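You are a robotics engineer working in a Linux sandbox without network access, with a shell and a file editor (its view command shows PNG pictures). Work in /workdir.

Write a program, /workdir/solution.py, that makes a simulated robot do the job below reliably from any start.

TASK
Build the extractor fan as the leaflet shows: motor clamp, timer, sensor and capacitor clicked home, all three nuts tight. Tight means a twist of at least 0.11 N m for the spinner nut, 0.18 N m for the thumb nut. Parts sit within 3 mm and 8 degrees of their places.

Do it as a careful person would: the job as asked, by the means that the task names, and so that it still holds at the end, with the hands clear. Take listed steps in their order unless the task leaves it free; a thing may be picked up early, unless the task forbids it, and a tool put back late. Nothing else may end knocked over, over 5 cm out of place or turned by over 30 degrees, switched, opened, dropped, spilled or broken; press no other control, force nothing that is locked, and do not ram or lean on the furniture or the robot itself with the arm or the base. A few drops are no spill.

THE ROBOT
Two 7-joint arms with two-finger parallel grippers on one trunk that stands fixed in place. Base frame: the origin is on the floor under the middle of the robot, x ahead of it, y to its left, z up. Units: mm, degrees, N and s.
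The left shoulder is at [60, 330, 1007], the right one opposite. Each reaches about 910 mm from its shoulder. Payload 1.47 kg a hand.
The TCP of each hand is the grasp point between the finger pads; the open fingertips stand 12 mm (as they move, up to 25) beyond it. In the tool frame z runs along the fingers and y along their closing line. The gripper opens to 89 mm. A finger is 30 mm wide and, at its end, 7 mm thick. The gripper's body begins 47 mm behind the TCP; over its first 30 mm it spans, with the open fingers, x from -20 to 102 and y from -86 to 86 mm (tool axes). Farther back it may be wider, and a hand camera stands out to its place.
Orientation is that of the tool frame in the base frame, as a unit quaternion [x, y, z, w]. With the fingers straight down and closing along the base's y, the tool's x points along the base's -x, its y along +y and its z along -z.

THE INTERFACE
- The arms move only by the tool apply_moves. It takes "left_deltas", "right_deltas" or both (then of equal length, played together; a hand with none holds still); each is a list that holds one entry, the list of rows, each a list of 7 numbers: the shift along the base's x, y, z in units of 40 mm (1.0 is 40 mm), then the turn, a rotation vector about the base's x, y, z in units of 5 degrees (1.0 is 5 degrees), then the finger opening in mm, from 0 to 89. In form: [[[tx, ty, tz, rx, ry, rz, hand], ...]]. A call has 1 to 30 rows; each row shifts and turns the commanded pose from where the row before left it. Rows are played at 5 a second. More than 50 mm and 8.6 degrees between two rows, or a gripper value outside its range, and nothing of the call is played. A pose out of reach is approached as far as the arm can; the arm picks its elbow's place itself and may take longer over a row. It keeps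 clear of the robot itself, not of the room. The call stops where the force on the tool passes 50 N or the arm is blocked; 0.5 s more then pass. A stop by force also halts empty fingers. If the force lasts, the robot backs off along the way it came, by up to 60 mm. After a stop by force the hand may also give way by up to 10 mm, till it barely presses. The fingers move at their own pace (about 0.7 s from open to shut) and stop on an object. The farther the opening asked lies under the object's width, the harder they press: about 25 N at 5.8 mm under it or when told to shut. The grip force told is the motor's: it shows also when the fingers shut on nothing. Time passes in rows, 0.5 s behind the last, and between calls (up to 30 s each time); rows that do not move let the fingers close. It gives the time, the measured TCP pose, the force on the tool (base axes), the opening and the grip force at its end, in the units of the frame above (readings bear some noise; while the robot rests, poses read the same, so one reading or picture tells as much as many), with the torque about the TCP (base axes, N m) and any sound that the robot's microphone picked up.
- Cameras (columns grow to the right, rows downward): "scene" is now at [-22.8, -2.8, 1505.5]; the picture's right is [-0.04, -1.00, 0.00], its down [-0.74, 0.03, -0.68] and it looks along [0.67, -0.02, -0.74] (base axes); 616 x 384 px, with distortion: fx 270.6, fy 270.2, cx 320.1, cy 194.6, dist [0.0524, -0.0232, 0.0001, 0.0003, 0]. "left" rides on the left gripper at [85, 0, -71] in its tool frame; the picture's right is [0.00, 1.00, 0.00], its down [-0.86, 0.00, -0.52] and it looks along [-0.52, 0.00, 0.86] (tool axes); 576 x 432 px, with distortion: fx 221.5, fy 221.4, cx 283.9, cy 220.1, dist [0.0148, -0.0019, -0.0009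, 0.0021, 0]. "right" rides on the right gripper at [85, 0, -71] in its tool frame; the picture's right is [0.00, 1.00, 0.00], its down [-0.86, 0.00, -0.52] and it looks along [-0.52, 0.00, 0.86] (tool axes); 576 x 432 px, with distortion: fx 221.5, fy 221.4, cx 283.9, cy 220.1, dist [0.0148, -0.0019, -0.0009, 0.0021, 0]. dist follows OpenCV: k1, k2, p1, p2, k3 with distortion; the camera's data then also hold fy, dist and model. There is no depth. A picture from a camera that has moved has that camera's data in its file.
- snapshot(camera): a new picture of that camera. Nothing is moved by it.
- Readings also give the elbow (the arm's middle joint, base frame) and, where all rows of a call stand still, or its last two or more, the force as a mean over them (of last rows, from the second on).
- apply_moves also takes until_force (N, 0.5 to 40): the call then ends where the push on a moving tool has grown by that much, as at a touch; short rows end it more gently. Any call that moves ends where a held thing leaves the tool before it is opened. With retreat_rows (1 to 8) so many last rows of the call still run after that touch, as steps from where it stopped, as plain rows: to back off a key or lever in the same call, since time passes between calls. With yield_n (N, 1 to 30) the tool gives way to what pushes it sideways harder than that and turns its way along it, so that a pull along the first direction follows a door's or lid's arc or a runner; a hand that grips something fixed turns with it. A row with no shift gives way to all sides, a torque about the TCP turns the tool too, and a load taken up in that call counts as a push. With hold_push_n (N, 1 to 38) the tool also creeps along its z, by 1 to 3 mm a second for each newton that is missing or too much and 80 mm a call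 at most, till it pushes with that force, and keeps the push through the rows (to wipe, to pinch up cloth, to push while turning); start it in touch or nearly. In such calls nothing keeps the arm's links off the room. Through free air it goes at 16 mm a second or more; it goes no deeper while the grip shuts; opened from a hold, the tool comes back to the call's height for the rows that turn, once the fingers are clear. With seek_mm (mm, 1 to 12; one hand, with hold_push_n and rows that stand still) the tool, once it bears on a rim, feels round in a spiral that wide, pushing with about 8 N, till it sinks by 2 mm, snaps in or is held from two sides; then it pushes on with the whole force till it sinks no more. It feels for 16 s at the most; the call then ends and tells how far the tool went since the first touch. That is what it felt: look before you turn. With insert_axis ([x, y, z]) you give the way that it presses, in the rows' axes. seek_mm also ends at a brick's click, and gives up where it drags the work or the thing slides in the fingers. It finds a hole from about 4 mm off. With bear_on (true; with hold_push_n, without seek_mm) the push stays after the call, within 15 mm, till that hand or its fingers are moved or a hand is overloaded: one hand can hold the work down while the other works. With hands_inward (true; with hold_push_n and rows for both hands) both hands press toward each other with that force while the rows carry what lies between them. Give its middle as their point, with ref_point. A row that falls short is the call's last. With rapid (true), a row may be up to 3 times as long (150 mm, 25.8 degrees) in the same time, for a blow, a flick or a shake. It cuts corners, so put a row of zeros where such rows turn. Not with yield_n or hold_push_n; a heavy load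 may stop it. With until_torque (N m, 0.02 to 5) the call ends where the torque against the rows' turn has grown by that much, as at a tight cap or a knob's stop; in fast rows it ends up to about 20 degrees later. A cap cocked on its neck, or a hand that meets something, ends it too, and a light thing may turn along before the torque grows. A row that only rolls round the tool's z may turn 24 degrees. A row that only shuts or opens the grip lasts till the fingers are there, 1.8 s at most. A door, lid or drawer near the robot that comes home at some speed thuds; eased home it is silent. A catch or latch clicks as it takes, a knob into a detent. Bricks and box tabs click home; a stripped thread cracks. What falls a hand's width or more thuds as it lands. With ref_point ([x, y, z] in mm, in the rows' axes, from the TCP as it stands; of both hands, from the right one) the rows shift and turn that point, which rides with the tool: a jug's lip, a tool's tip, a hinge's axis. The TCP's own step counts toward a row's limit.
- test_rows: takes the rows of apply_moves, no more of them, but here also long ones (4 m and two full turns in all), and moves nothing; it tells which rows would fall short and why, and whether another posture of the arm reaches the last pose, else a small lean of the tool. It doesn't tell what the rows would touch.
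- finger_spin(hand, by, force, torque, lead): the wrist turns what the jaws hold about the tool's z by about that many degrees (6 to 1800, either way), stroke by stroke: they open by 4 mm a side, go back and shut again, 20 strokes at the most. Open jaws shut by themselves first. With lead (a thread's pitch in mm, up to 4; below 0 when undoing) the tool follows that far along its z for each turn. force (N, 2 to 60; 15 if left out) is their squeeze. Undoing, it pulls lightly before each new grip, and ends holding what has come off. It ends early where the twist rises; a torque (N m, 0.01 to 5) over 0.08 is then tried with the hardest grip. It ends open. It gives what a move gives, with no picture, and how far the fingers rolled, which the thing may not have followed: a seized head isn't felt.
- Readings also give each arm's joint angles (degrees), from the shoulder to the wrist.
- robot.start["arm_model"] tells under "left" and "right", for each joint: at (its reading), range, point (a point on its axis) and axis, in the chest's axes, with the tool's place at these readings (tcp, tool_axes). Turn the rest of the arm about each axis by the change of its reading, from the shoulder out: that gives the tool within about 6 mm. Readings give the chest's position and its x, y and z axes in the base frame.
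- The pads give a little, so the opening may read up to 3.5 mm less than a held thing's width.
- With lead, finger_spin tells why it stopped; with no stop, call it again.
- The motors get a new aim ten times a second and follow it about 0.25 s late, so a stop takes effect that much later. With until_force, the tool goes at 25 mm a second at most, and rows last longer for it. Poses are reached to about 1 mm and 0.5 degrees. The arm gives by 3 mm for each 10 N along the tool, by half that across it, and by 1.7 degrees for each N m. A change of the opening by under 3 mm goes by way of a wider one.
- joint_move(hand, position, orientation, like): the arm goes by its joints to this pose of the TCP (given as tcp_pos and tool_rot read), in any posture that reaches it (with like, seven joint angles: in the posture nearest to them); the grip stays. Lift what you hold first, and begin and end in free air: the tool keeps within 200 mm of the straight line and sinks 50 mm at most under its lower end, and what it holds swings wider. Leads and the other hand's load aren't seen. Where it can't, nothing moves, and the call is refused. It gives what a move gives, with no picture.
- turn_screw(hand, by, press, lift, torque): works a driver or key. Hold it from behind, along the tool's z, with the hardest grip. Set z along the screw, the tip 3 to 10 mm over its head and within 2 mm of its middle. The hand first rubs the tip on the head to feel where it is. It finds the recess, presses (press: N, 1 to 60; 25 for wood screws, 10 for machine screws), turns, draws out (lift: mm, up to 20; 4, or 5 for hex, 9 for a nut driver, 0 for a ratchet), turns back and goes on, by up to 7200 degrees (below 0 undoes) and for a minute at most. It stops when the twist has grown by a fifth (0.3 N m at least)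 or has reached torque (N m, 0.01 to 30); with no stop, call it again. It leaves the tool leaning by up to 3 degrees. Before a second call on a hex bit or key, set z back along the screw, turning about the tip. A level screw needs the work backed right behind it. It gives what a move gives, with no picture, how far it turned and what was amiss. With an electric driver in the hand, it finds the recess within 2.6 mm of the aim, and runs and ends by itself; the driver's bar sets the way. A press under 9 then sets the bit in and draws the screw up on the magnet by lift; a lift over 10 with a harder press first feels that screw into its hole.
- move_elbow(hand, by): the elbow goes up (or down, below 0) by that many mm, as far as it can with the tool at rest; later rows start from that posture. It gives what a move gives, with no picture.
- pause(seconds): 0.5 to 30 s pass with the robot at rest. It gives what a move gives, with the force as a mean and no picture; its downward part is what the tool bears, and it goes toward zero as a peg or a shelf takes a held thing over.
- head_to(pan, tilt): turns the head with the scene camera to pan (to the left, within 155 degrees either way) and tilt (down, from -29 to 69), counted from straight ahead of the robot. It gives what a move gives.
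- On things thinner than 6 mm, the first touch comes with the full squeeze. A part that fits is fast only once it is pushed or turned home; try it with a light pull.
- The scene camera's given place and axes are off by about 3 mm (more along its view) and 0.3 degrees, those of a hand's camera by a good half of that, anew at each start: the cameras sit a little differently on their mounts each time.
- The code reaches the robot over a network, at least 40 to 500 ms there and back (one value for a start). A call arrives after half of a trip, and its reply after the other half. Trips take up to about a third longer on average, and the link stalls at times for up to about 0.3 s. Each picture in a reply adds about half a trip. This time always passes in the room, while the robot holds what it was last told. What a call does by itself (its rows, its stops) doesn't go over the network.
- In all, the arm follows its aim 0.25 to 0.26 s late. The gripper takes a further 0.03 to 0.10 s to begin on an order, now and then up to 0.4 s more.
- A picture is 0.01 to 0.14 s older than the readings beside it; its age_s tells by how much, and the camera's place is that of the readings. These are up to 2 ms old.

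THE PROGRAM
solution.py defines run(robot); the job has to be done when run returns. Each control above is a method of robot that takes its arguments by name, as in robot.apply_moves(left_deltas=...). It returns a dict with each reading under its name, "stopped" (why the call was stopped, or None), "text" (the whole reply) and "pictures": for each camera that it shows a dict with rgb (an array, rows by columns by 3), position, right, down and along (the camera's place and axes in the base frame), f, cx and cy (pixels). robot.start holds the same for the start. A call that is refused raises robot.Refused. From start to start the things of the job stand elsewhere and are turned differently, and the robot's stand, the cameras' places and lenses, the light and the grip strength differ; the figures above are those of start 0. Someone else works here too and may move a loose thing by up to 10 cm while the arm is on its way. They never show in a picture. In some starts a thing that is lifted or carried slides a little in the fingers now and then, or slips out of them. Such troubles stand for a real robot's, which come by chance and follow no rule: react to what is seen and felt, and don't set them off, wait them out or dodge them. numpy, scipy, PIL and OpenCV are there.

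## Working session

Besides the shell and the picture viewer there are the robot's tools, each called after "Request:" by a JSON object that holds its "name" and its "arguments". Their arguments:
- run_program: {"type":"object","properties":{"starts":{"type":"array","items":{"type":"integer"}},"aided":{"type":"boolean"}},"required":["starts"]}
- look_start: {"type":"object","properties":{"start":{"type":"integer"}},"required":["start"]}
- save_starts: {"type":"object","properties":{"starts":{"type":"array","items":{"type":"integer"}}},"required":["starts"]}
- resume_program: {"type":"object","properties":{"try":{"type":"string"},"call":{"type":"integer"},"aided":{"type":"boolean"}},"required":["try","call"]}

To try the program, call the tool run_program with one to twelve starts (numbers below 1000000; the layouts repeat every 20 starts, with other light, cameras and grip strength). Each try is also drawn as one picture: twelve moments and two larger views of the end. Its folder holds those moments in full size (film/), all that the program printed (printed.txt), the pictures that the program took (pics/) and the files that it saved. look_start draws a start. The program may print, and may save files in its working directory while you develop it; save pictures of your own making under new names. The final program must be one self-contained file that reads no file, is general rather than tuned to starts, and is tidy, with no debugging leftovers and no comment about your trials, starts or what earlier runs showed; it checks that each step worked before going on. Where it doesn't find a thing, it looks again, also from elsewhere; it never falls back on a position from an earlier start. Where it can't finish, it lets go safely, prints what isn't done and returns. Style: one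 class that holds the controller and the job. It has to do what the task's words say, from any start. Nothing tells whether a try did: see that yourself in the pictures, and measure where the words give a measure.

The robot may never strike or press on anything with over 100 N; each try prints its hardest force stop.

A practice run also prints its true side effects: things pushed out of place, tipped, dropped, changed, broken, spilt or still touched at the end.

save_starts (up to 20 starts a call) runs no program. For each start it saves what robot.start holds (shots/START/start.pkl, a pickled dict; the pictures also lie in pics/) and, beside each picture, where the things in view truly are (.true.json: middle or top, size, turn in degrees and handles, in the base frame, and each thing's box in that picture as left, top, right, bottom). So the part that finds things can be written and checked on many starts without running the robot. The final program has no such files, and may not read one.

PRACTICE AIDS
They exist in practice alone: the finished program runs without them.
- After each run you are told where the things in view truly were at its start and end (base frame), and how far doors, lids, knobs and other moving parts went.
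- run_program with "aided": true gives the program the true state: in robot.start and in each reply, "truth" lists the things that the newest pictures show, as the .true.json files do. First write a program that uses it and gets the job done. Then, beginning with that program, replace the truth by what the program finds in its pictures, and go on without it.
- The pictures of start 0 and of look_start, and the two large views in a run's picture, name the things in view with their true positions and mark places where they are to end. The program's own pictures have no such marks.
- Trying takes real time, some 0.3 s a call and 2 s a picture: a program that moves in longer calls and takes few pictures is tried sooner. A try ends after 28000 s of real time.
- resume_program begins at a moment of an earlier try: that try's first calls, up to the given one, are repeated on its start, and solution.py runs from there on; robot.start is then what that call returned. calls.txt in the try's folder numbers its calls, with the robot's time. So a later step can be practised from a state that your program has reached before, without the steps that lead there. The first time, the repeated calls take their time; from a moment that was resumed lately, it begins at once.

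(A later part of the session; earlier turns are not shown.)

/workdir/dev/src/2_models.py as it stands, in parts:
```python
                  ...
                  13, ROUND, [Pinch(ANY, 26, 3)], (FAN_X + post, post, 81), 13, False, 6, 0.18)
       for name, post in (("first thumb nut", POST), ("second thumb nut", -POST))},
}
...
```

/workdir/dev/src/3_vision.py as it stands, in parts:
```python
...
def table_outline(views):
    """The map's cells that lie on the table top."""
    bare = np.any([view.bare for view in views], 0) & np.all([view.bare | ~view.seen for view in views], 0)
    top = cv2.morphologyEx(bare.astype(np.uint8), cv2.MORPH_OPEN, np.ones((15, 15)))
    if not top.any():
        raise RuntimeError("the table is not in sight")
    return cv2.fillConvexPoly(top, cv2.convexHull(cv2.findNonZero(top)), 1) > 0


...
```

```bash
cd /workdir/dev; awk '/>fit first thumb/{a=1} a' ../runs/036_start159/log.txt | grep -E '^ *(>|!|<plan|INSPECT|LOW|NUT|hold|measure first|\.[0-9]+ finge)|heard|left the tool' | grep -v '>park\|>seek\|>inspect\|!fit' | sed 's/q\[[^]]*\]//; s/first thumb nut/N1/g; s/RuntimeError//; s/  */ /g' | cut -c1-190 | head -90
```

```text
>fit N1
 >take Plan(N1 right w26 g<-2.3 0.6 29.7 y165.0 t172.0> -> <714.2 -101.2 821.0 y36.6 t0.0>)
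 measure N1 [1.19, -1.48, 0.0] [0.0, 0.0, 0.0] 0.49
 >insert Plan(N1 right w26 g<-2.3 0.6 29.7 y165.0 t172.0> -> <714.2 -101.2 821.0 y36.6 t0.0>)
 .309 apply t625 r n11 p[612.2, -260.1, 884.9] F[-0.7, 1.6, 0.6] M-0.03 o0.0 {'stopped': 'stopped in row 7 (right hand): the held thing left the tool; the commanded pose is now the measured 
 !hover ('the N1 slipped out of the fingers')
 !insert ('the N1 slipped out of the fingers')
>fit N1
 >retrieve N1
 measure N1 [0.09, 0.01, -2.27] [0.44, 2.17, -0.0] 0.80
 measure N1 [-0.7, -0.08, 1.4] [-0.38, 1.78, 0.0] 0.80
 measure N1 [3.03, -0.41, -0.95] [-1.96, -10.03, -0.0] 0.43
 measure N1 [-0.18, 0.06, 0.72] [0.66, -9.3, 0.0] 0.46
 measure N1 [0.31, -0.19, -0.84] [-0.74, 0.86, -0.0] 0.80
 measure N1 [-0.55, 0.08, -0.04] [0.94, 0.65, -0.0] 0.81
 measure N1 [0.49, -0.59, -0.9] [0.03, -0.83, 0.0] 0.83
 measure N1 [-0.2, -0.64, -0.09] [-0.59, -1.24, -0.0] 0.81
 INSPECT N1 True 326 [602.88, -475.59, 746.85] 0.83 true [] cpu 4.32
 >plan_relay N1 <603.0 -475.6 740.0 y1.8 t0.0>
 <plan_relay Plan(N1 right w26 g<0.0 -0.0 27.9 y165.0 t180.0> -> <610.0 -480.0 740.0 y-0.0 t0.0>)
 >take Plan(N1 right w26 g<-2.3 0.6 29.7 y165.0 t172.0> -> <714.2 -101.2 821.0 y36.6 t0.0>)
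 measure N1 [0.28, 0.58, 0.0] [0.0, 0.0, 0.0] 0.84
 >insert Plan(N1 right w26 g<-2.3 0.6 29.7 y165.0 t172.0> -> <714.2 -101.2 821.0 y36.6 t0.0>)
 hold 0.00 <713.6 -99.1 858.3 y36.5 t0.2> []
 hold 0.00 <714.2 -100.6 843.2 y36.9 t0.3> []
 LOW N1 <0.5 0.1 -0.5 y104.9 t0.1> False
 !insert ('the N1 slides over its thread, so it is the wrong way up')
 >set_down <690.0 -360.0 755.6 y12.3 t180.0>
 .345 apply t694 r n8 p[688.0, -362.2, 893.0] F[-0.5, -0.2, 0.0] M-0.02 o0.1 {'heard': 'thud'}
 !set_down ('the N1 slipped out of the fingers')
!recover ('the N1 slipped out of the fingers')
>fit N1
 >retrieve N1
 .346 apply t695 r n13 p[688.1, -363.0, 893.5] F[0.0, -0.4, -0.2] M-0.01 o0.1 {'stopped': 'stopped in row 1 (right hand): the held thing left the tool; the commanded pose is now the measured
 !park ('the right arm was stopped: stopped in row 1 (right hand): the held thing left the tool; the commanded pose is now the measured one')
 !seek ('the right arm was stopped: stopped in row 1 (right hand): the held thing left the tool; the commanded pose is now the measured one')
 !retrieve ('the right arm was stopped: stopped in row 1 (right hand): the held thing left the tool; the commanded pose is now the measured one')
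>fit N1
 >retrieve N1
 measure N1 [-0.56, -0.64, 0.16] [1.05, 2.62, 0.0] 0.59
 measure N1 [-0.21, -0.9, -1.02] [-0.58, 2.3, 0.0] 0.59
 measure N1 [0.05, -0.6, -0.53] [0.73, -6.46, 0.0] 0.36
 measure N1 [0.68, 0.58, 0.59] [0.27, 0.58, -0.0] 0.32
 measure N1 [-0.18, -1.13, -0.64] [-2.58, 2.86, -0.0] 0.43
 measure N1 [-0.92, -1.46, 0.57] [0.11, 4.71, -0.0] 0.46
 measure N1 [0.41, -1.7, -1.17] [-3.76, -1.35, 0.0] 0.43
 measure N1 [-0.4, -0.46, 1.09] [2.99, -0.63, 0.0] 0.43
 INSPECT N1 True 362 [694.13, -314.22, 752.23] 90.19 true [] cpu 8.45
 >plan_righting N1
 <plan_righting Plan(N1 right w26 g<14.9 0.0 7.8 y0.0 t90.0> -> <602.3 -320.1 752.9 y-179.0 t90.0>)
 >take Plan(N1 right w26 g<14.9 0.0 7.8 y0.0 t90.0> -> <602.3 -320.1 752.9 y-179.0 t90.0>)
 measure N1 [-0.25, -0.61, 0.0] [0.0, -0.0, -0.0] 0.88
 >set_down <602.3 -320.1 752.9 y-179.0 t90.0>
 hold 2.50 <602.0 -322.2 871.8 y-179.0 t90.0> []
 measure N1 [0.76, 0.36, 0.55] [7.28, -0.16, 0.0] 0.64
 measure N1 [-0.72, -1.77, -1.34] [-6.97, -0.65, -0.0] 0.64
 measure N1 [0.68, -2.16, 1.54] [2.07, -4.35, -0.0] 0.40
 measure N1 [-1.67, -1.62, 0.36] [-4.35, 6.71, -0.0] 0.42
 measure N1 [-0.3, -0.01, -0.52] [-1.87, 1.77, 0.0] 0.42
 measure N1 [-0.24, 0.27, -0.62] [0.77, 1.87, 0.0] 0.43
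 measure N1 [1.4, 0.71, -0.61] [2.71, -1.56, 0.0] 0.41
 measure N1 [-0.87, -0.18, -0.32] [-2.91, -1.71, 0.0] 0.41
 INSPECT N1 True 388 [611.99, -322.0, 752.2] 84.99 true [] cpu 7.28
 >plan_righting N1
 <plan_righting Plan(N1 right w26 g<17.4 0.0 26.0 y-0.0 t110.0> -> <610.0 -320.0 739.1 y-139.0 t0.0>)
 >take Plan(N1 right w26 g<17.4 0.0 26.0 y-0.0 t110.0> -> <610.0 -320.0 739.1 y-139.0 t0.0>)
 measure N1 [0.28, -0.58, 0.0] [0.0, 0.0, 0.0] 0.91
 >set_down <610.0 -320.0 739.1 y-139.0 t0.0>
 hold 0.55 <611.7 -319.7 858.9 y-139.0 t0.5> []
 measure N1 [0.47, 0.53, -1.26] [4.43, -2.35, 0.0] 0.75
 measure N1 [0.17, -0.74, 0.33] [-4.72, -2.11, 0.0] 0.77
 measure N1 [-0.74, -0.44, 0.58] [-1.84, 3.58, 0.0] 0.27
 measure N1 [0.27, 0.49, -0.13] [1.59, -5.15, 0.0] 0.35
 measure N1 [0.08, 0.43, -0.54] [2.69, 0.48, 0.0] 0.77
 measure N1 [-0.25, -0.35, -0.38] [-2.71, 0.81, -0.0] 0.76
 measure N1 [1.7, -0.86, -0.56] [0.95, -2.43, 0.0] 0.78
 measure N1 [-1.03, -1.19, -0.31] [-0.97, -1.97, 0.0] 0.74
 INSPECT N1 True 413 [608.87, -320.99, 747.18] 2.61 true [] cpu 5.70
 >plan_relay N1 <609.2 -320.9 740.0 y21.3 t0.0>
 <plan_relay Plan(N1 right w26 g<0.0 -0.0 27.9 y165.0 t180.0> -> <610.0 -320.0 740.0 y15.0 t0.0>)
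 >take Plan(N1 right w26 g<-2.3 0.6 29.7 y165.0 t172.0> -> <714.5 -100.6 821.0 y36.7 t0.0>)
 measure N1 [0.04, 0.48, 0.0] [0.0, 0.0, 0.0] 0.78
 >insert Plan(N1 right w26 g<-2.3 0.6 29.7 y165.0 t172.0> -> <714.5 -100.6 821.0 y36.7 t0.0>)
 hold -1.53 <717.7 -99.8 863.8 y36.9 t0.2> []
 hold 0.00 <713.9 -101.0 843.0 y36.6 t0.2> []
 LOW N1 <-0.2 1.8 14.0 y104.8 t0.4> True
 hold 0.00 <714.6 -99.8 843.6 y36.6 t0.3> []
 LOW N1 <-0.5 -1.7 14.2 y104.9 t0.3> True
 hold 0.00 <713.0 -101.7 844.0 y36.6 t0.3> []
 LOW N1 <0.2 -0.2 1.6 y105.0 t0.2> True
```

```bash
cd /workdir/dev; wc -l src/*; cat mk.sh; cat src/4_builder.py
```

```text
  173 src/1_geometry.py
  191 src/2_models.py
  352 src/3_vision.py
  947 src/4_builder.py
 1663 total
#!/bin/bash
cd /workdir/dev; cat src/[1-9]_*.py > ../solution.py
[ "$1" = final ] || cat hooks.py >> ../solution.py
python3 -m py_compile ../solution.py && wc -l ../solution.py
# ---------------------------------------------------------------- the controller and the job

TABLE_HEIGHT, TRAVEL_HEIGHT = 740, 120
PARKED = {"left": tool_pose((400, 680, 1020), 225), "right": tool_pose((400, -680, 1020), 135)}
EASY_POSTURE = [-46, 12, 0, 108, 0, 60, 0]
LOOKOUTS = [(("left", 595, 260), ("right", 595, -330)), (("left", 500, 80), ("right", 520, -520)),
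            (("left", 600, 450), ("right", 620, -130))]
SEAT_LEANS, TABLE_LEANS = (0, 8, 16), (0, 8, 16, 24, 32, 40, 48)
PITCH, SWIVEL = 1.0, 160
FEELING = [(0, 0), (0, 0), (1.2, 0), (-1.2, 0), (0, 1.2), (0, -1.2), (2.4, 0), (-2.4, 0)]

# One move of a thing: by which hand, held how (the tool in the thing's frame), and to which pose.
Plan = namedtuple("Plan", "name hand pinch grasp goal")


class FanBuilder:
    """Drives the robot and builds the fan. A step that goes wrong raises RuntimeError."""

    def __init__(self, robot):
        self.robot, self.readings = robot, robot.start
        self.opening = dict.fromkeys(SHOULDERS, 89)
        self.bias = {hand: (np.zeros(3), np.eye(3)) for hand in SHOULDERS}
        self.mount = {}          # each hand's camera in its tool frame
        self.level = {}          # what is to be added to the heights that this camera tells
        self.away = set(SHOULDERS)  # the hands that are not parked
        self.cramped = set()     # the arms that fell short of a pose
        self.table = None        # the cells of the map that lie on the table
        self.loose = {}          # the poses of what stands on the table
        self.fitted = {}         # the poses in the housing of what sits in it
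        self.fallen = set()      # the parts that may lie anywhere, in any attitude, or hemmed in
        self.held = None         # the plan of what is in a hand
        self.in_hand = None      # its pose in the tool frame
        self.snaps = self.pops = 0  # how often a catch was heard to take, and to let go
        self.tight = set()
        self.done = []

    # ------------------------------------------------------------ moving

    def command(self, control, **arguments):
        self.readings = getattr(self.robot, control)(**arguments)
        heard = str(self.readings.get("heard"))
        self.snaps, self.pops = self.snaps + heard.count("snap"), self.pops + heard.count("pop")

    def reading(self, hand):
        frame = pose(self.readings[hand + "_tcp_pos"])
        frame[:3, :3] = Rotation.from_quat(self.readings[hand + "_tool_rot"]).as_matrix()
        return frame

    def tool(self, hand):
        """The tool's pose in the frame in which its camera measures."""
        frame, (shift, turn) = self.reading(hand), self.bias[hand]
        frame[:3, 3] += shift
        frame[:3, :3] = turn @ frame[:3, :3]
        return frame

    def rows(self, hand, poses):
        poses = [self.tool(hand), *poses]
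        return [[*map(float, (b[:3, 3] - a[:3, 3]) / 40), *map(float, turn_between(a, b) / 5), self.opening[hand]]
                for a, b in zip(poses, poses[1:])]

    def play(self, hand, poses, **options):
        """Leads the tool through the poses, and tells whether a touch stopped it."""
        rows = self.rows(hand, poses)
        for first in range(0, len(rows), 30):
            self.command("apply_moves", **{hand + "_deltas": [rows[first:first + 30]]}, **options)
            if self.held and self.readings[self.held.hand + "_opening"] < self.held.pinch.width * 0.85 - 2:
                name, self.held, self.in_hand = self.held.name, None, None
                self.fallen |= {name} & set(PARTS)
                raise RuntimeError(f"the {name} slipped out of the fingers")
            if any("out of reach" in key for key in self.readings):
                self.cramped.add(hand)
                raise RuntimeError(f"the {hand} arm fell short")
            if self.readings["stopped"]:
                if "until_force" not in options:
                    raise RuntimeError(f"the {hand} arm was stopped: {self.readings['stopped']}")
                return True
        return False

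    def line(self, hand, start, goal, step):
        """Poses from start to goal, turning the way round that the last joint allows."""
        yaws = [bearing(hand, end[:3, 3]) + roll(hand, end) for end in (start, goal)]
        joint = self.readings[hand + "_joint angles"][6] * (1 if hand == "left" else -1)
        if norm(turn_between(start, self.tool(hand))) < 5:
            yaws[0] += 360 * round((180 + joint - roll(hand, start)) / 360)
        if norm(turn_between(start, goal)) < 5:
            yaws[1] = yaws[0] + wrapped(yaws[1] - yaws[0])
        leans = [pose(yaw=-heading(end)) @ end for end in (start, goal)]
        shift, lean = goal[:3, 3] - start[:3, 3], turn_between(*leans)
        count = int(max(norm(shift) / step, (abs(yaws[1] - yaws[0]) + norm(lean)) / 8)) + 1
        leans[0][:3, 3] = 0
        return [pose(start[:3, 3] + share * shift, yaws[0] + share * (yaws[1] - yaws[0]))
                @ pose(turn=share * lean) @ leans[0] for share in np.arange(1, count + 1) / count]

    def holds(self, hand):
        return self.held is not None and self.held.hand == hand

    def bulk(self, hand):
        """Points on a hand and its load, in the tool frame."""
        load = placed(KINDS[self.held.name].prisms, self.in_hand) if self.holds(hand) else []
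        edges = [contour(prism, np.zeros(3), 15)[:, :3] for prism in load]
        return np.vstack([hand_surface(self.opening[hand]), *edges])

    def route(self, hand, start, goal, step=40):
        """A line, drawn towards the shoulder wherever it is out of reach or near the leaflet.

        A steep lean is taken, and given up, on the spot.
        """
        points, poses = self.bulk(hand), [start]
        leaflet = self.prisms(LEAFLET) if LEAFLET in self.loose else []
        stops = [start, *(tool_pose(end[:3, 3], heading(end)) for end in (start, goal)
                          if tilt(end) < STEEP and abs(wrapped(heading(goal) - heading(start))) > 40), goal]
        for tool in [tool for leg in zip(stops, stops[1:]) for tool in self.line(hand, *leg, step)]:
            back = pose(yaw=bearing(hand, tool[:3, 3]))[:3, 0] * -4
            for _ in range(100):
                if stretch(hand, tool) < FULL_STRETCH and all(
                        distances(prism, carried(tool, points)).min() > 8 for prism in leaflet):
                    break
                tool = pose(back) @ tool
            jump = tool[:3, 3] - poses[-1][:3, 3]
            count = int(norm(jump) / (1.15 * step)) + 1
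            poses += [pose(-jump * left / count) @ tool for left in reversed(range(count))]
        return poses[1:]

    def move(self, hand, goal, step=40, **options):
        poses = self.route(hand, self.tool(hand), goal, step)
        return self.play(hand, poses + poses[-1:], **options)

    def above(self, hand, tool):
        """The pose straight over this one in which the hand and its load pass over everything."""
        bottom = carried(tool, np.vstack([hand_surface(0), self.bulk(hand)]))[:, 2].min()
        extra = sum(0.8 * PARTS[name].radius for name in self.fallen if not self.held)
        return raised(tool, max(0, TABLE_HEIGHT + TRAVEL_HEIGHT + extra - bottom))

    def can_visit(self, hand, stops):
        """Whether the arm, as it stands, can come down on each of the poses in turn, and rise again."""
        poses = [self.above(hand, self.tool(hand))]
        for stop in stops:
            top = self.above(hand, stop)
            poses += self.route(hand, poses[-1], top)[::-5][::-1] + [stop, top]
        reply = self.robot.test_rows(**{hand + "_deltas": [self.rows(hand, poses)[:30]]})
        return not any("fall short" in key for key in reply)

    def rise(self, hand):
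        tool = self.tool(hand)
        top = self.above(hand, tool)
        if top[2, 3] > tool[2, 3] + 5:
            self.move(hand, top, 25)

    def travel(self, hand, goal):
        """Takes a hand to the place over a goal, once the other hand is out of the way."""
        for other in self.away - {hand}:
            self.park(other)
        if hand in self.cramped or abs(self.readings[hand + "_joint angles"][2]) > 100:
            self.park(hand)
        self.away.add(hand)
        self.rise(hand)
        if not self.holds(hand):
            self.opening[hand] = 89
        self.move(hand, self.above(hand, goal))

    def park(self, hand):
        """Takes a hand aside, and its arm back into an easy posture."""
        place = PARKED[hand]
        try:
            self.rise(hand)
            self.move(hand, place)
        except RuntimeError as mishap:
            if "fell short" not in str(mishap) or self.tool(hand)[2, 3] < TABLE_HEIGHT + TRAVEL_HEIGHT + 20:
                raise
        if abs(np.subtract(self.readings[hand + "_joint angles"], EASY_POSTURE)).max() > 40:
            self.command("joint_move", hand=hand, position=place[:3, 3].tolist(), like=EASY_POSTURE,
                         orientation=Rotation.from_matrix(place[:3, :3]).as_quat().tolist())
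        self.cramped.discard(hand)
        self.away.discard(hand)

    def withdraw(self):
        for hand in sorted(self.away):
            self.park(hand)

    def settle(self, hand, goal, point):
        """Comes down in steps that work off the arm's slack, till `point` in the tool is over the goal."""
        for step, height in enumerate((4, 2.5, 1, 0)):
            tool = self.tool(hand)
            shift = (raised(goal, height) - tool @ point)[:3, 3]
            if step and norm(shift[:2]) < 0.6:
                return
            aim = pose(shift) @ tool if step else raised(goal, height) @ inv(point)
            self.play(hand, self.line(hand, tool, aim, 15) + [aim])

    def lower(self, hand, depth, force, step=3, aside=(0, 0)):
        """Goes straight down, at first also a little aside, and tells whether a touch stopped the hand."""
        tool = pose((*aside, 0)) @ self.tool(hand)
        return self.play(hand, self.line(hand, tool, raised(tool, -depth), step), until_force=force)

    def grip(self, hand, opening):
        self.opening[hand] = min(89, round(opening))
        self.play(hand, [self.tool(hand)] * 2)
        return self.readings[hand + "_opening"]

    # ------------------------------------------------------------ seeing

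    def prisms(self, name):
        """The prisms of a thing on the table; the housing comes with what sits in it."""
        return placed(self.model(name), self.loose[name])

    def model(self, name):
        inner = self.fitted.items() if name == HOUSING else ()
        return KINDS[name].prisms + [prism for part, seat in inner for prism in placed(PARTS[part].prisms, seat)]

    def load(self):
        if self.held is None:
            return []
        return placed(KINDS[self.held.name].prisms, self.tool(self.held.hand) @ self.in_hand)

    def surroundings(self, position, reach, without=None):
        """The prisms of the things on the table near a position."""
        return [prism for name, frame in self.loose.items()
                if name != without and norm(frame[:2, 3] - position[:2]) < reach + KINDS[name].radius
                for prism in self.prisms(name)]

    def look(self, hand):
        """A view from a hand's camera; the first one also finds that camera's true place."""
        picture = self.robot.snapshot(camera=hand)["pictures"][hand]
        tool, reading = raised(camera_pose(picture), self.level.get(hand, 0)) @ inv(CAMERA_MOUNT), self.reading(hand)
        self.bias[hand] = tool[:3, 3] - reading[:3, 3], tool[:3, :3] @ reading[:3, :3].T
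        opening = self.readings[hand + "_opening"]
        if hand not in self.mount:
            def edges(_, motion):
                lines = pad_edges(opening).reshape(-1, 3, 3) @ tool[:3, :3].T
                lines[:, 0] = carried(motion, lines[:, 0] + tool[:3, 3])
                return lines.reshape(-1, 9), np.full((len(lines), 3), 50.0)

            motion, agreement = align([make_view(picture, tool @ CAMERA_MOUNT, [])], edges, tool,
                                      (3, 3, 3, 0, 0, 0), (8, 6, 3, 2, 1.5, 1.5))
            if agreement > 0.6:
                self.mount[hand] = inv(motion @ tool) @ tool @ CAMERA_MOUNT
        return make_view(picture, tool @ self.mount.get(hand, CAMERA_MOUNT), [(tool, finger_blocks(opening))])

    def measure(self, views, prisms, guess, spread, others, frame=None, radii=(8, 5, 3, 2, 1.5)):
        """The pose near the guess at which prisms fit the views' edges, and the share that fits."""
        motion, agreement = align(views, lambda view, moved: visible_edges(view, placed(prisms, moved @ guess), others),
                                  guess if frame is None else frame, spread, radii)
        return motion @ guess, agreement

    def refine(self, name, views, shift=4, lift=0):
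        """Measures a thing on the table anew, and tells whether it is about where it was."""
        kind, guess = KINDS[name], self.loose[name]
        others = self.surroundings(guess[:3, 3], kind.radius + 60, name) + self.load()
        others += self.prisms(name)[len(kind.prisms):]
        spread = (shift, shift, lift, 0, 0, 0 if kind.period == ROUND else 60 * shift / kind.radius)
        found, agreement = self.measure(views, kind.prisms, guess, spread, others, upright(guess, guess[2, 3]))
        if agreement > 0.4:
            self.loose[name] = found
        return agreement > 0.4

    def review(self, views, focus=None):
        """Checks that the things in sight are where they were, and seeks those that are not."""
        for view in views:
            lay_on_table(view, TABLE_HEIGHT)
        if self.table is None:
            self.table = table_outline(views)
        free = [view.seen & self.table for view in views]

        def strike_out(prisms):
            for view, usable in zip(views, free):
                usable &= ~covered(prisms, view, TABLE_HEIGHT)

        if self.load():
            strike_out(self.load())
        names = [name for name in sorted(KINDS, key=lambda name: -KINDS[name].radius)
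                 if name not in {*self.fitted, *self.fallen, self.held and self.held.name}]
        for name in [name for name in names if name in self.loose]:
            if max(share_seen(self.prisms(name), *pair, TABLE_HEIGHT) for pair in zip(views, free)) > 0.6:
                score, found = best_match(self.model(name), [self.loose[name]], views, free, TABLE_HEIGHT, 4)
                if name == focus != HOUSING and score > 0.4:
                    score, found = detect(self.model(name), KINDS[name], views, free, TABLE_HEIGHT, [found[:3, 3]])
                if name == focus and score > 0.55:
                    self.loose[name] = found
< truncated lines 289-666 >
...e[name], sweep, False)
            if plan is None:
                raise RuntimeError(f"the {name} cannot be moved out of the housing's way")
            self.relay(plan)
        plan = self.plan(HOUSING, self.loose[HOUSING], goal, 360, TABLE_LEANS)
        if plan is None:
            raise RuntimeError("the housing cannot be taken hold of")
        self.take(plan)
        tool = self.tool(plan.hand)
        shift = (goal - tool @ self.in_hand)[:2, 3]
        self.play(plan.hand, self.line(plan.hand, tool, pose((*shift, 0)) @ tool, 4), until_force=15)
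        self.loose[HOUSING] = upright(self.let_go(plan.hand), TABLE_HEIGHT)
        self.hover(plan.hand, inv(self.loose[HOUSING]) @ self.tool(plan.hand), np.eye(4))

    def insert(self, plan):
        """Lowers the load into its seat, feeling round if it lands on the rim, and lets it go."""
        name, hand, kind = plan.name, plan.hand, PARTS[plan.name]
        seat = pose(kind.seat, kind.period * round(heading(inv(self.loose[HOUSING]) @ plan.goal) / kind.period))

        def goal(height):
            return raised(self.loose[HOUSING] @ seat, height)

        def height():
            return (self.tool(hand) @ self.in_hand - goal(0))[2, 3]

        def home():
            return self.snaps > snaps if kind.clicks else height() < kind.thread + 2

        def check(view):
            self.check_hold(view)
            if np.isinf(self.strain(hand, goal(6) @ inv(self.in_hand), plan.pinch.width + 6, self.obstacles(goal(0)))):
                raise RuntimeError(f"the {name} has to be put in another way")

        check(self.hover(hand, seat, self.in_hand))
        self.move(hand, self.above(hand, goal(0) @ inv(self.in_hand)))
        self.move(hand, goal(kind.entry + 10) @ inv(self.in_hand), 5, until_force=4)
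        snaps = self.snaps
        for x, y in FEELING:
            view = self.look(hand)
            self.refine(HOUSING, [view], 2)
            check(view)
            offset = pose(pose(yaw=heading(self.tool(hand)))[:3, :3] @ (x, y, 0))
            self.settle(hand, offset @ goal(max(kind.entry + 2.5, height() - 8)), self.in_hand)
            self.lower(hand, height() + 3, 3.5, 2)
            if kind.thread and height() < 1.5:
                flip = turned_over(kind, 180)
                self.held = plan._replace(grasp=flip @ plan.grasp, goal=plan.goal @ flip)
                self.in_hand = self.in_hand @ flip
                self.fallen.add(name)
                raise RuntimeError(f"the {name} slides over its thread, so it is the wrong way up")
            for force in (8, 14, 22):
                if not home() and height() < kind.entry - 1.5:
                    aside = (offset @ goal(0) - self.tool(hand) @ self.in_hand)[:2, 3]
                    self.lower(hand, height() - kind.thread + 1 + 0.4 * force, force, 1.5, aside)
            if home():
                self.let_go(hand)
                self.fitted[name] = raised(seat, kind.thread)
                return
            self.move(hand, raised(self.tool(hand), max(5, kind.entry + 9 - height())), 5)
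        raise RuntimeError(f"the {name} does not go into its seat")

    def swivel(self, hand, place, twist):
        """Turns the last joint to a clockwise angle, with the fingers straight down at a place.

        The other joints keep still, so the tool wanders far less than in a roll by rows.
        """
        joints, sense = self.readings[hand + "_joint angles"], 1 if hand == "right" else -1
        goal, (shift, turn) = tool_pose(place, heading(self.tool(hand)) + sense * joints[6] - twist), self.bias[hand]
        self.command("joint_move", hand=hand, position=(place - shift).tolist(), like=[*joints[:6], sense * twist],
                     orientation=Rotation.from_matrix(turn.T @ goal[:3, :3]).as_quat().tolist())
        if self.readings["stopped"]:
            raise RuntimeError(f"the {hand} arm was stopped: {self.readings['stopped']}")

    def straddle(self, name, hand, twist):
        """Measures a nut from two sides, sets the open fingers evenly round it, and tells their place."""
        kind, views, guess = PARTS[name], [], self.loose[HOUSING] @ self.fitted[name]
        grasp = grasp_pose(kind.pinches[0], 0, 0)[:3, 3]
        for angle in (twist + 90, twist):
            self.swivel(hand, guess[:3, 3] + grasp, angle)
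            views.append(self.look(hand))
        del self.fitted[name]
        nut, agreement = self.measure(views, kind.prisms, guess, (1, 1, 1, 0, 0, 0), self.prisms(HOUSING))
        if agreement < 0.35:
            self.loose[name] = guess
            self.fallen.add(name)
            raise RuntimeError(f"the {name} is not seen between the fingers")
        self.fitted[name], place = inv(self.loose[HOUSING]) @ nut, nut[:3, 3] + grasp
        for swing in (15, 0) * 4:
            x, y, _ = carried(inv(self.tool(hand)), place)
            if abs(x) < 0.6 and abs(y) < 0.4:
                break
            self.swivel(hand, place, twist + swing)
        return place

    def thread_left(self, name):
        return self.fitted[name][2, 3] - PARTS[name].seat[2]

    def note_turn(self, name, angle):
        self.fitted[name] = raised(self.fitted[name], -min(max(self.thread_left(name), 0), PITCH * angle / 360))

    def run_down(self, name, hand):
        """Turns a smooth nut down by the last joint alone, in a light grip that slips once it is home."""
        width = PARTS[name].pinches[0].width
        for _ in range(9):
            place = self.straddle(name, hand, -SWIVEL)
            if self.thread_left(name) < 0.25:
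                return
            try:
                self.grip(hand, width - 2.5)
                self.swivel(hand, place - (0, 0, PITCH * SWIVEL / 180), SWIVEL)
            finally:
                self.grip(hand, width + 14)
            self.note_turn(name, 2 * SWIVEL)

    def tighten(self, name, hand):
        """Turns a nut on by small steps in a firm grip, and tells whether it bore more than its twist.

        A light push downward keeps the housing from turning along.
        """
        kind, twists, borne = PARTS[name], [0, 0], 0
        try:
            self.grip(hand, 0)
            while borne < 1.45 * kind.torque and len(twists) < 22:
                sink = 0.5 if self.readings[hand + "_force"][2] < 3 else 0
                self.play(hand, [self.tool(hand) @ pose((0, 0, sink), 2)])
                twists.append(self.readings[hand + "_moment"][2])
                borne = max(borne, np.mean(twists[-3:]))
        finally:
            self.grip(hand, kind.pinches[0].width + 14)
        return borne > 1.15 * kind.torque

    def screw(self, name):
        """Turns a nut down its thread till it is tight."""
        kind, seat, width = PARTS[name], self.seat(name), PARTS[name].pinches[0].width
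        hand = min(SHOULDERS, key=lambda hand: stretch(hand, seat @ grasp_pose(kind.pinches[0], 0, 0)))
        grasp = grasp_pose(kind.pinches[0], bearing(hand, seat[:3, 3]) + 180 - heading(seat), 0)

        def goal(extra):
            return raised(self.seat(name), self.thread_left(name) + extra) @ grasp

        if hand not in self.level:
            self.find_level(hand)
        self.hover(hand, pose(kind.seat), inv(grasp))
        self.opening[hand] = round(width + 14)
        self.move(hand, goal(22), 15)
        self.refine(HOUSING, [self.look(hand)], 2)
        if self.move(hand, goal(0), 5, until_force=5):
            raise RuntimeError(f"the fingers met something over the {name}")
        if name == "spinner nut":  # a push from the side on the shaft would lever the motor clamp out
            self.run_down(name, hand)
        self.straddle(name, hand, 0)
        for _ in range(6):
            self.command("finger_spin", hand=hand, by=1000, force=15, torque=1.3 * kind.torque, lead=PITCH)
            stiff = self.readings["stopped"] is not None
            self.note_turn(name, self.readings.get("fingers rolled", 0))
            self.grip(hand, width + 14)
            self.straddle(name, hand, 0)
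            if stiff and self.thread_left(name) > kind.thread / 2:
                self.command("finger_spin", hand=hand, by=-300, force=40, lead=-PITCH)
                self.grip(hand, width + 14)
                raise RuntimeError(f"the {name} jammed on its thread")
            if stiff and self.tighten(name, hand):
                return
        raise RuntimeError(f"the {name} did not come tight")

    def press(self, spots, opening):
        """Pushes a fingertip down on a part, at the handiest of the spots on it that can be reached."""
        housing = self.loose[HOUSING]
        obstacles = boxed(self.surroundings(housing[:3, 3], 300, HOUSING) + placed(KINDS[HOUSING].prisms, housing))
        fingers = [tool_pose((0, side * (opening + 7) / 2 * (opening > 0), fingertip(opening)), yaw)
                   for side in (1, -1) for yaw in (0, 180)]
        ways = [min((self.strain(hand, housing @ spot @ finger, opening, obstacles), hand, number)
                    for hand in SHOULDERS for number, finger in enumerate(fingers)) + (spot,) for spot in spots]
        for _, hand, number, spot in [way for way in ways if np.isfinite(way[0])]:
            def goal(height):
                return raised(self.loose[HOUSING] @ spot @ fingers[number], height)

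            if hand not in self.level:
                self.find_level(hand)
            self.hover(hand, spot @ fingers[number], np.eye(4))
            self.opening[hand], snaps = opening, self.snaps
            self.move(hand, goal(48), 15)
            self.refine(HOUSING, [self.look(hand)], 2)
            self.move(hand, goal(22), 5, until_force=4)
            self.settle(hand, goal(14), np.eye(4))
            self.lower(hand, self.tool(hand)[2, 3] - goal(-5)[2, 3], 4, 2)
            reached = self.tool(hand)[2, 3] < goal(3)[2, 3]
            for force in (10, 20):
                if reached and self.snaps == snaps:
                    self.lower(hand, 2 + 0.4 * force, force, 1.5)
            self.move(hand, raised(self.tool(hand), 25), 5)
            self.rise(hand)
            if reached or self.snaps > snaps:
                return

    def relatch(self, latest):
        """Pushes the clicked parts home again, the latest first, for as long as a catch is known to be open."""
        names, pushes = [name for name in self.fitted if PARTS[name].clicks], []
        for name in sorted(names, key=lambda name: name != latest):
            top = max(prism.high for prism in PARTS[name].prisms)
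            if name != "motor clamp":
                pushes.append(([self.fitted[name] @ pose((0, 0, top), yaw) for yaw in (0, 90)], 0))
            elif "duct ring" not in self.fitted:
                turn = wrapped(heading(self.fitted.get("impeller", np.eye(4))), 60)
                gaps = [pose(PARTS[name].seat, turn + angle) for angle in (150, 330, 150)]  # between the blades
                pushes += [([gap @ pose((radius, 0, top)) for radius in (41.5, 40, 43)], 50) for gap in gaps]
        for spots, opening in pushes:
            if self.snaps - self.pops < len(names):
                self.press(spots, opening)
        if self.snaps - self.pops < len(names):
            raise RuntimeError("a catch has let go and was not heard to take again")

    def confirm(self, name, hand):
        """Looks from above whether a part sits in its seat; a click has told that already."""
        view, kind = self.hover(hand, inv(self.loose[HOUSING]) @ self.tool(hand), np.eye(4)), PARTS[name]
        guess = self.loose[HOUSING] @ self.fitted.pop(name)
        found, agreement = self.measure([view], kind.prisms, guess, (1, 1, 0.5, 0, 0, 3 * (kind.period != ROUND)),
                                        self.surroundings(guess[:3, 3], 100))
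        if not kind.clicks and (agreement < 0.35 or norm((found - guess)[:3, 3]) > 3):
            self.loose[name] = guess
            self.fallen.add(name)
            raise RuntimeError(f"the {name} is not seen in its seat")
        self.fitted[name] = inv(self.loose[HOUSING]) @ guess @ pose(yaw=heading(inv(guess) @ found))

    # ------------------------------------------------------------ the job

    def fit(self, name):
        """Does one step of the leaflet."""
        self.survey([LEAFLET, HOUSING])
        for part in sorted(self.fallen):
            self.retrieve(part)
        self.survey([name] * (name not in self.fitted))
        if not self.in_reach(self.loose[HOUSING]):
            self.bring_housing_near()
        if name not in self.fitted:
            plan = self.plan_to_seat(name, self.loose[name])
            if plan is None:
                plan = self.plan_relay(name, self.loose[name])
                if plan is None:
                    self.fallen.add(name)
                    raise RuntimeError(f"no way was found to take the {name} to its seat")
                self.relay(plan)
                plan = self.plan_to_seat(name, self.loose[name])
                if plan is None:
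                    raise RuntimeError(f"the {name} has to be moved once more")
            self.take(plan)
            self.insert(plan)
            self.confirm(name, plan.hand)
        if PARTS[name].torque and name not in self.tight:
            self.screw(name)
            self.tight.add(name)
        self.relatch(name)

    def recover(self, attempt):
        """Frees the hands after a mishap: a load is left on an empty place, each time another."""
        if self.held and self.held.name == HOUSING:
            self.loose[HOUSING] = upright(self.let_go(self.held.hand), TABLE_HEIGHT)
        for hand in sorted(self.away):
            (self.park if hand in self.cramped else self.rise)(hand)
        if self.held:
            name, hand, pinch, grasp, goal = self.held
            self.survey([HOUSING])
            places = list(islice(self.resting_places(name, hand, grasp, pinch.width + 10, goal), attempt + 1))
            if not places:
                raise RuntimeError(f"there is no place to leave the {name}")
            self.set_down(places[-1])

    def persist(self, step, name=None):
        """Tries a step again and again, and tells whether it was done."""
        for attempt in range(8):
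            try:
                self.recover(attempt)
                step()
                return True
            except (RuntimeError, LookupError, ValueError, self.robot.Refused) as mishap:
                print(mishap)
                if attempt in (2, 5) and name and name not in self.fitted and not self.held:
                    self.fallen.add(name)
        return False

    def build(self):
        for name in PARTS:
            if not self.persist(lambda: self.fit(name), name):
                break
            self.done.append(name)
        self.persist(self.withdraw)
        left = [name for name in PARTS if name not in self.done]
        print("Not done: " + ", ".join(left) if left else "The fan is built.")


def run(robot):
    FanBuilder(robot).build()
```

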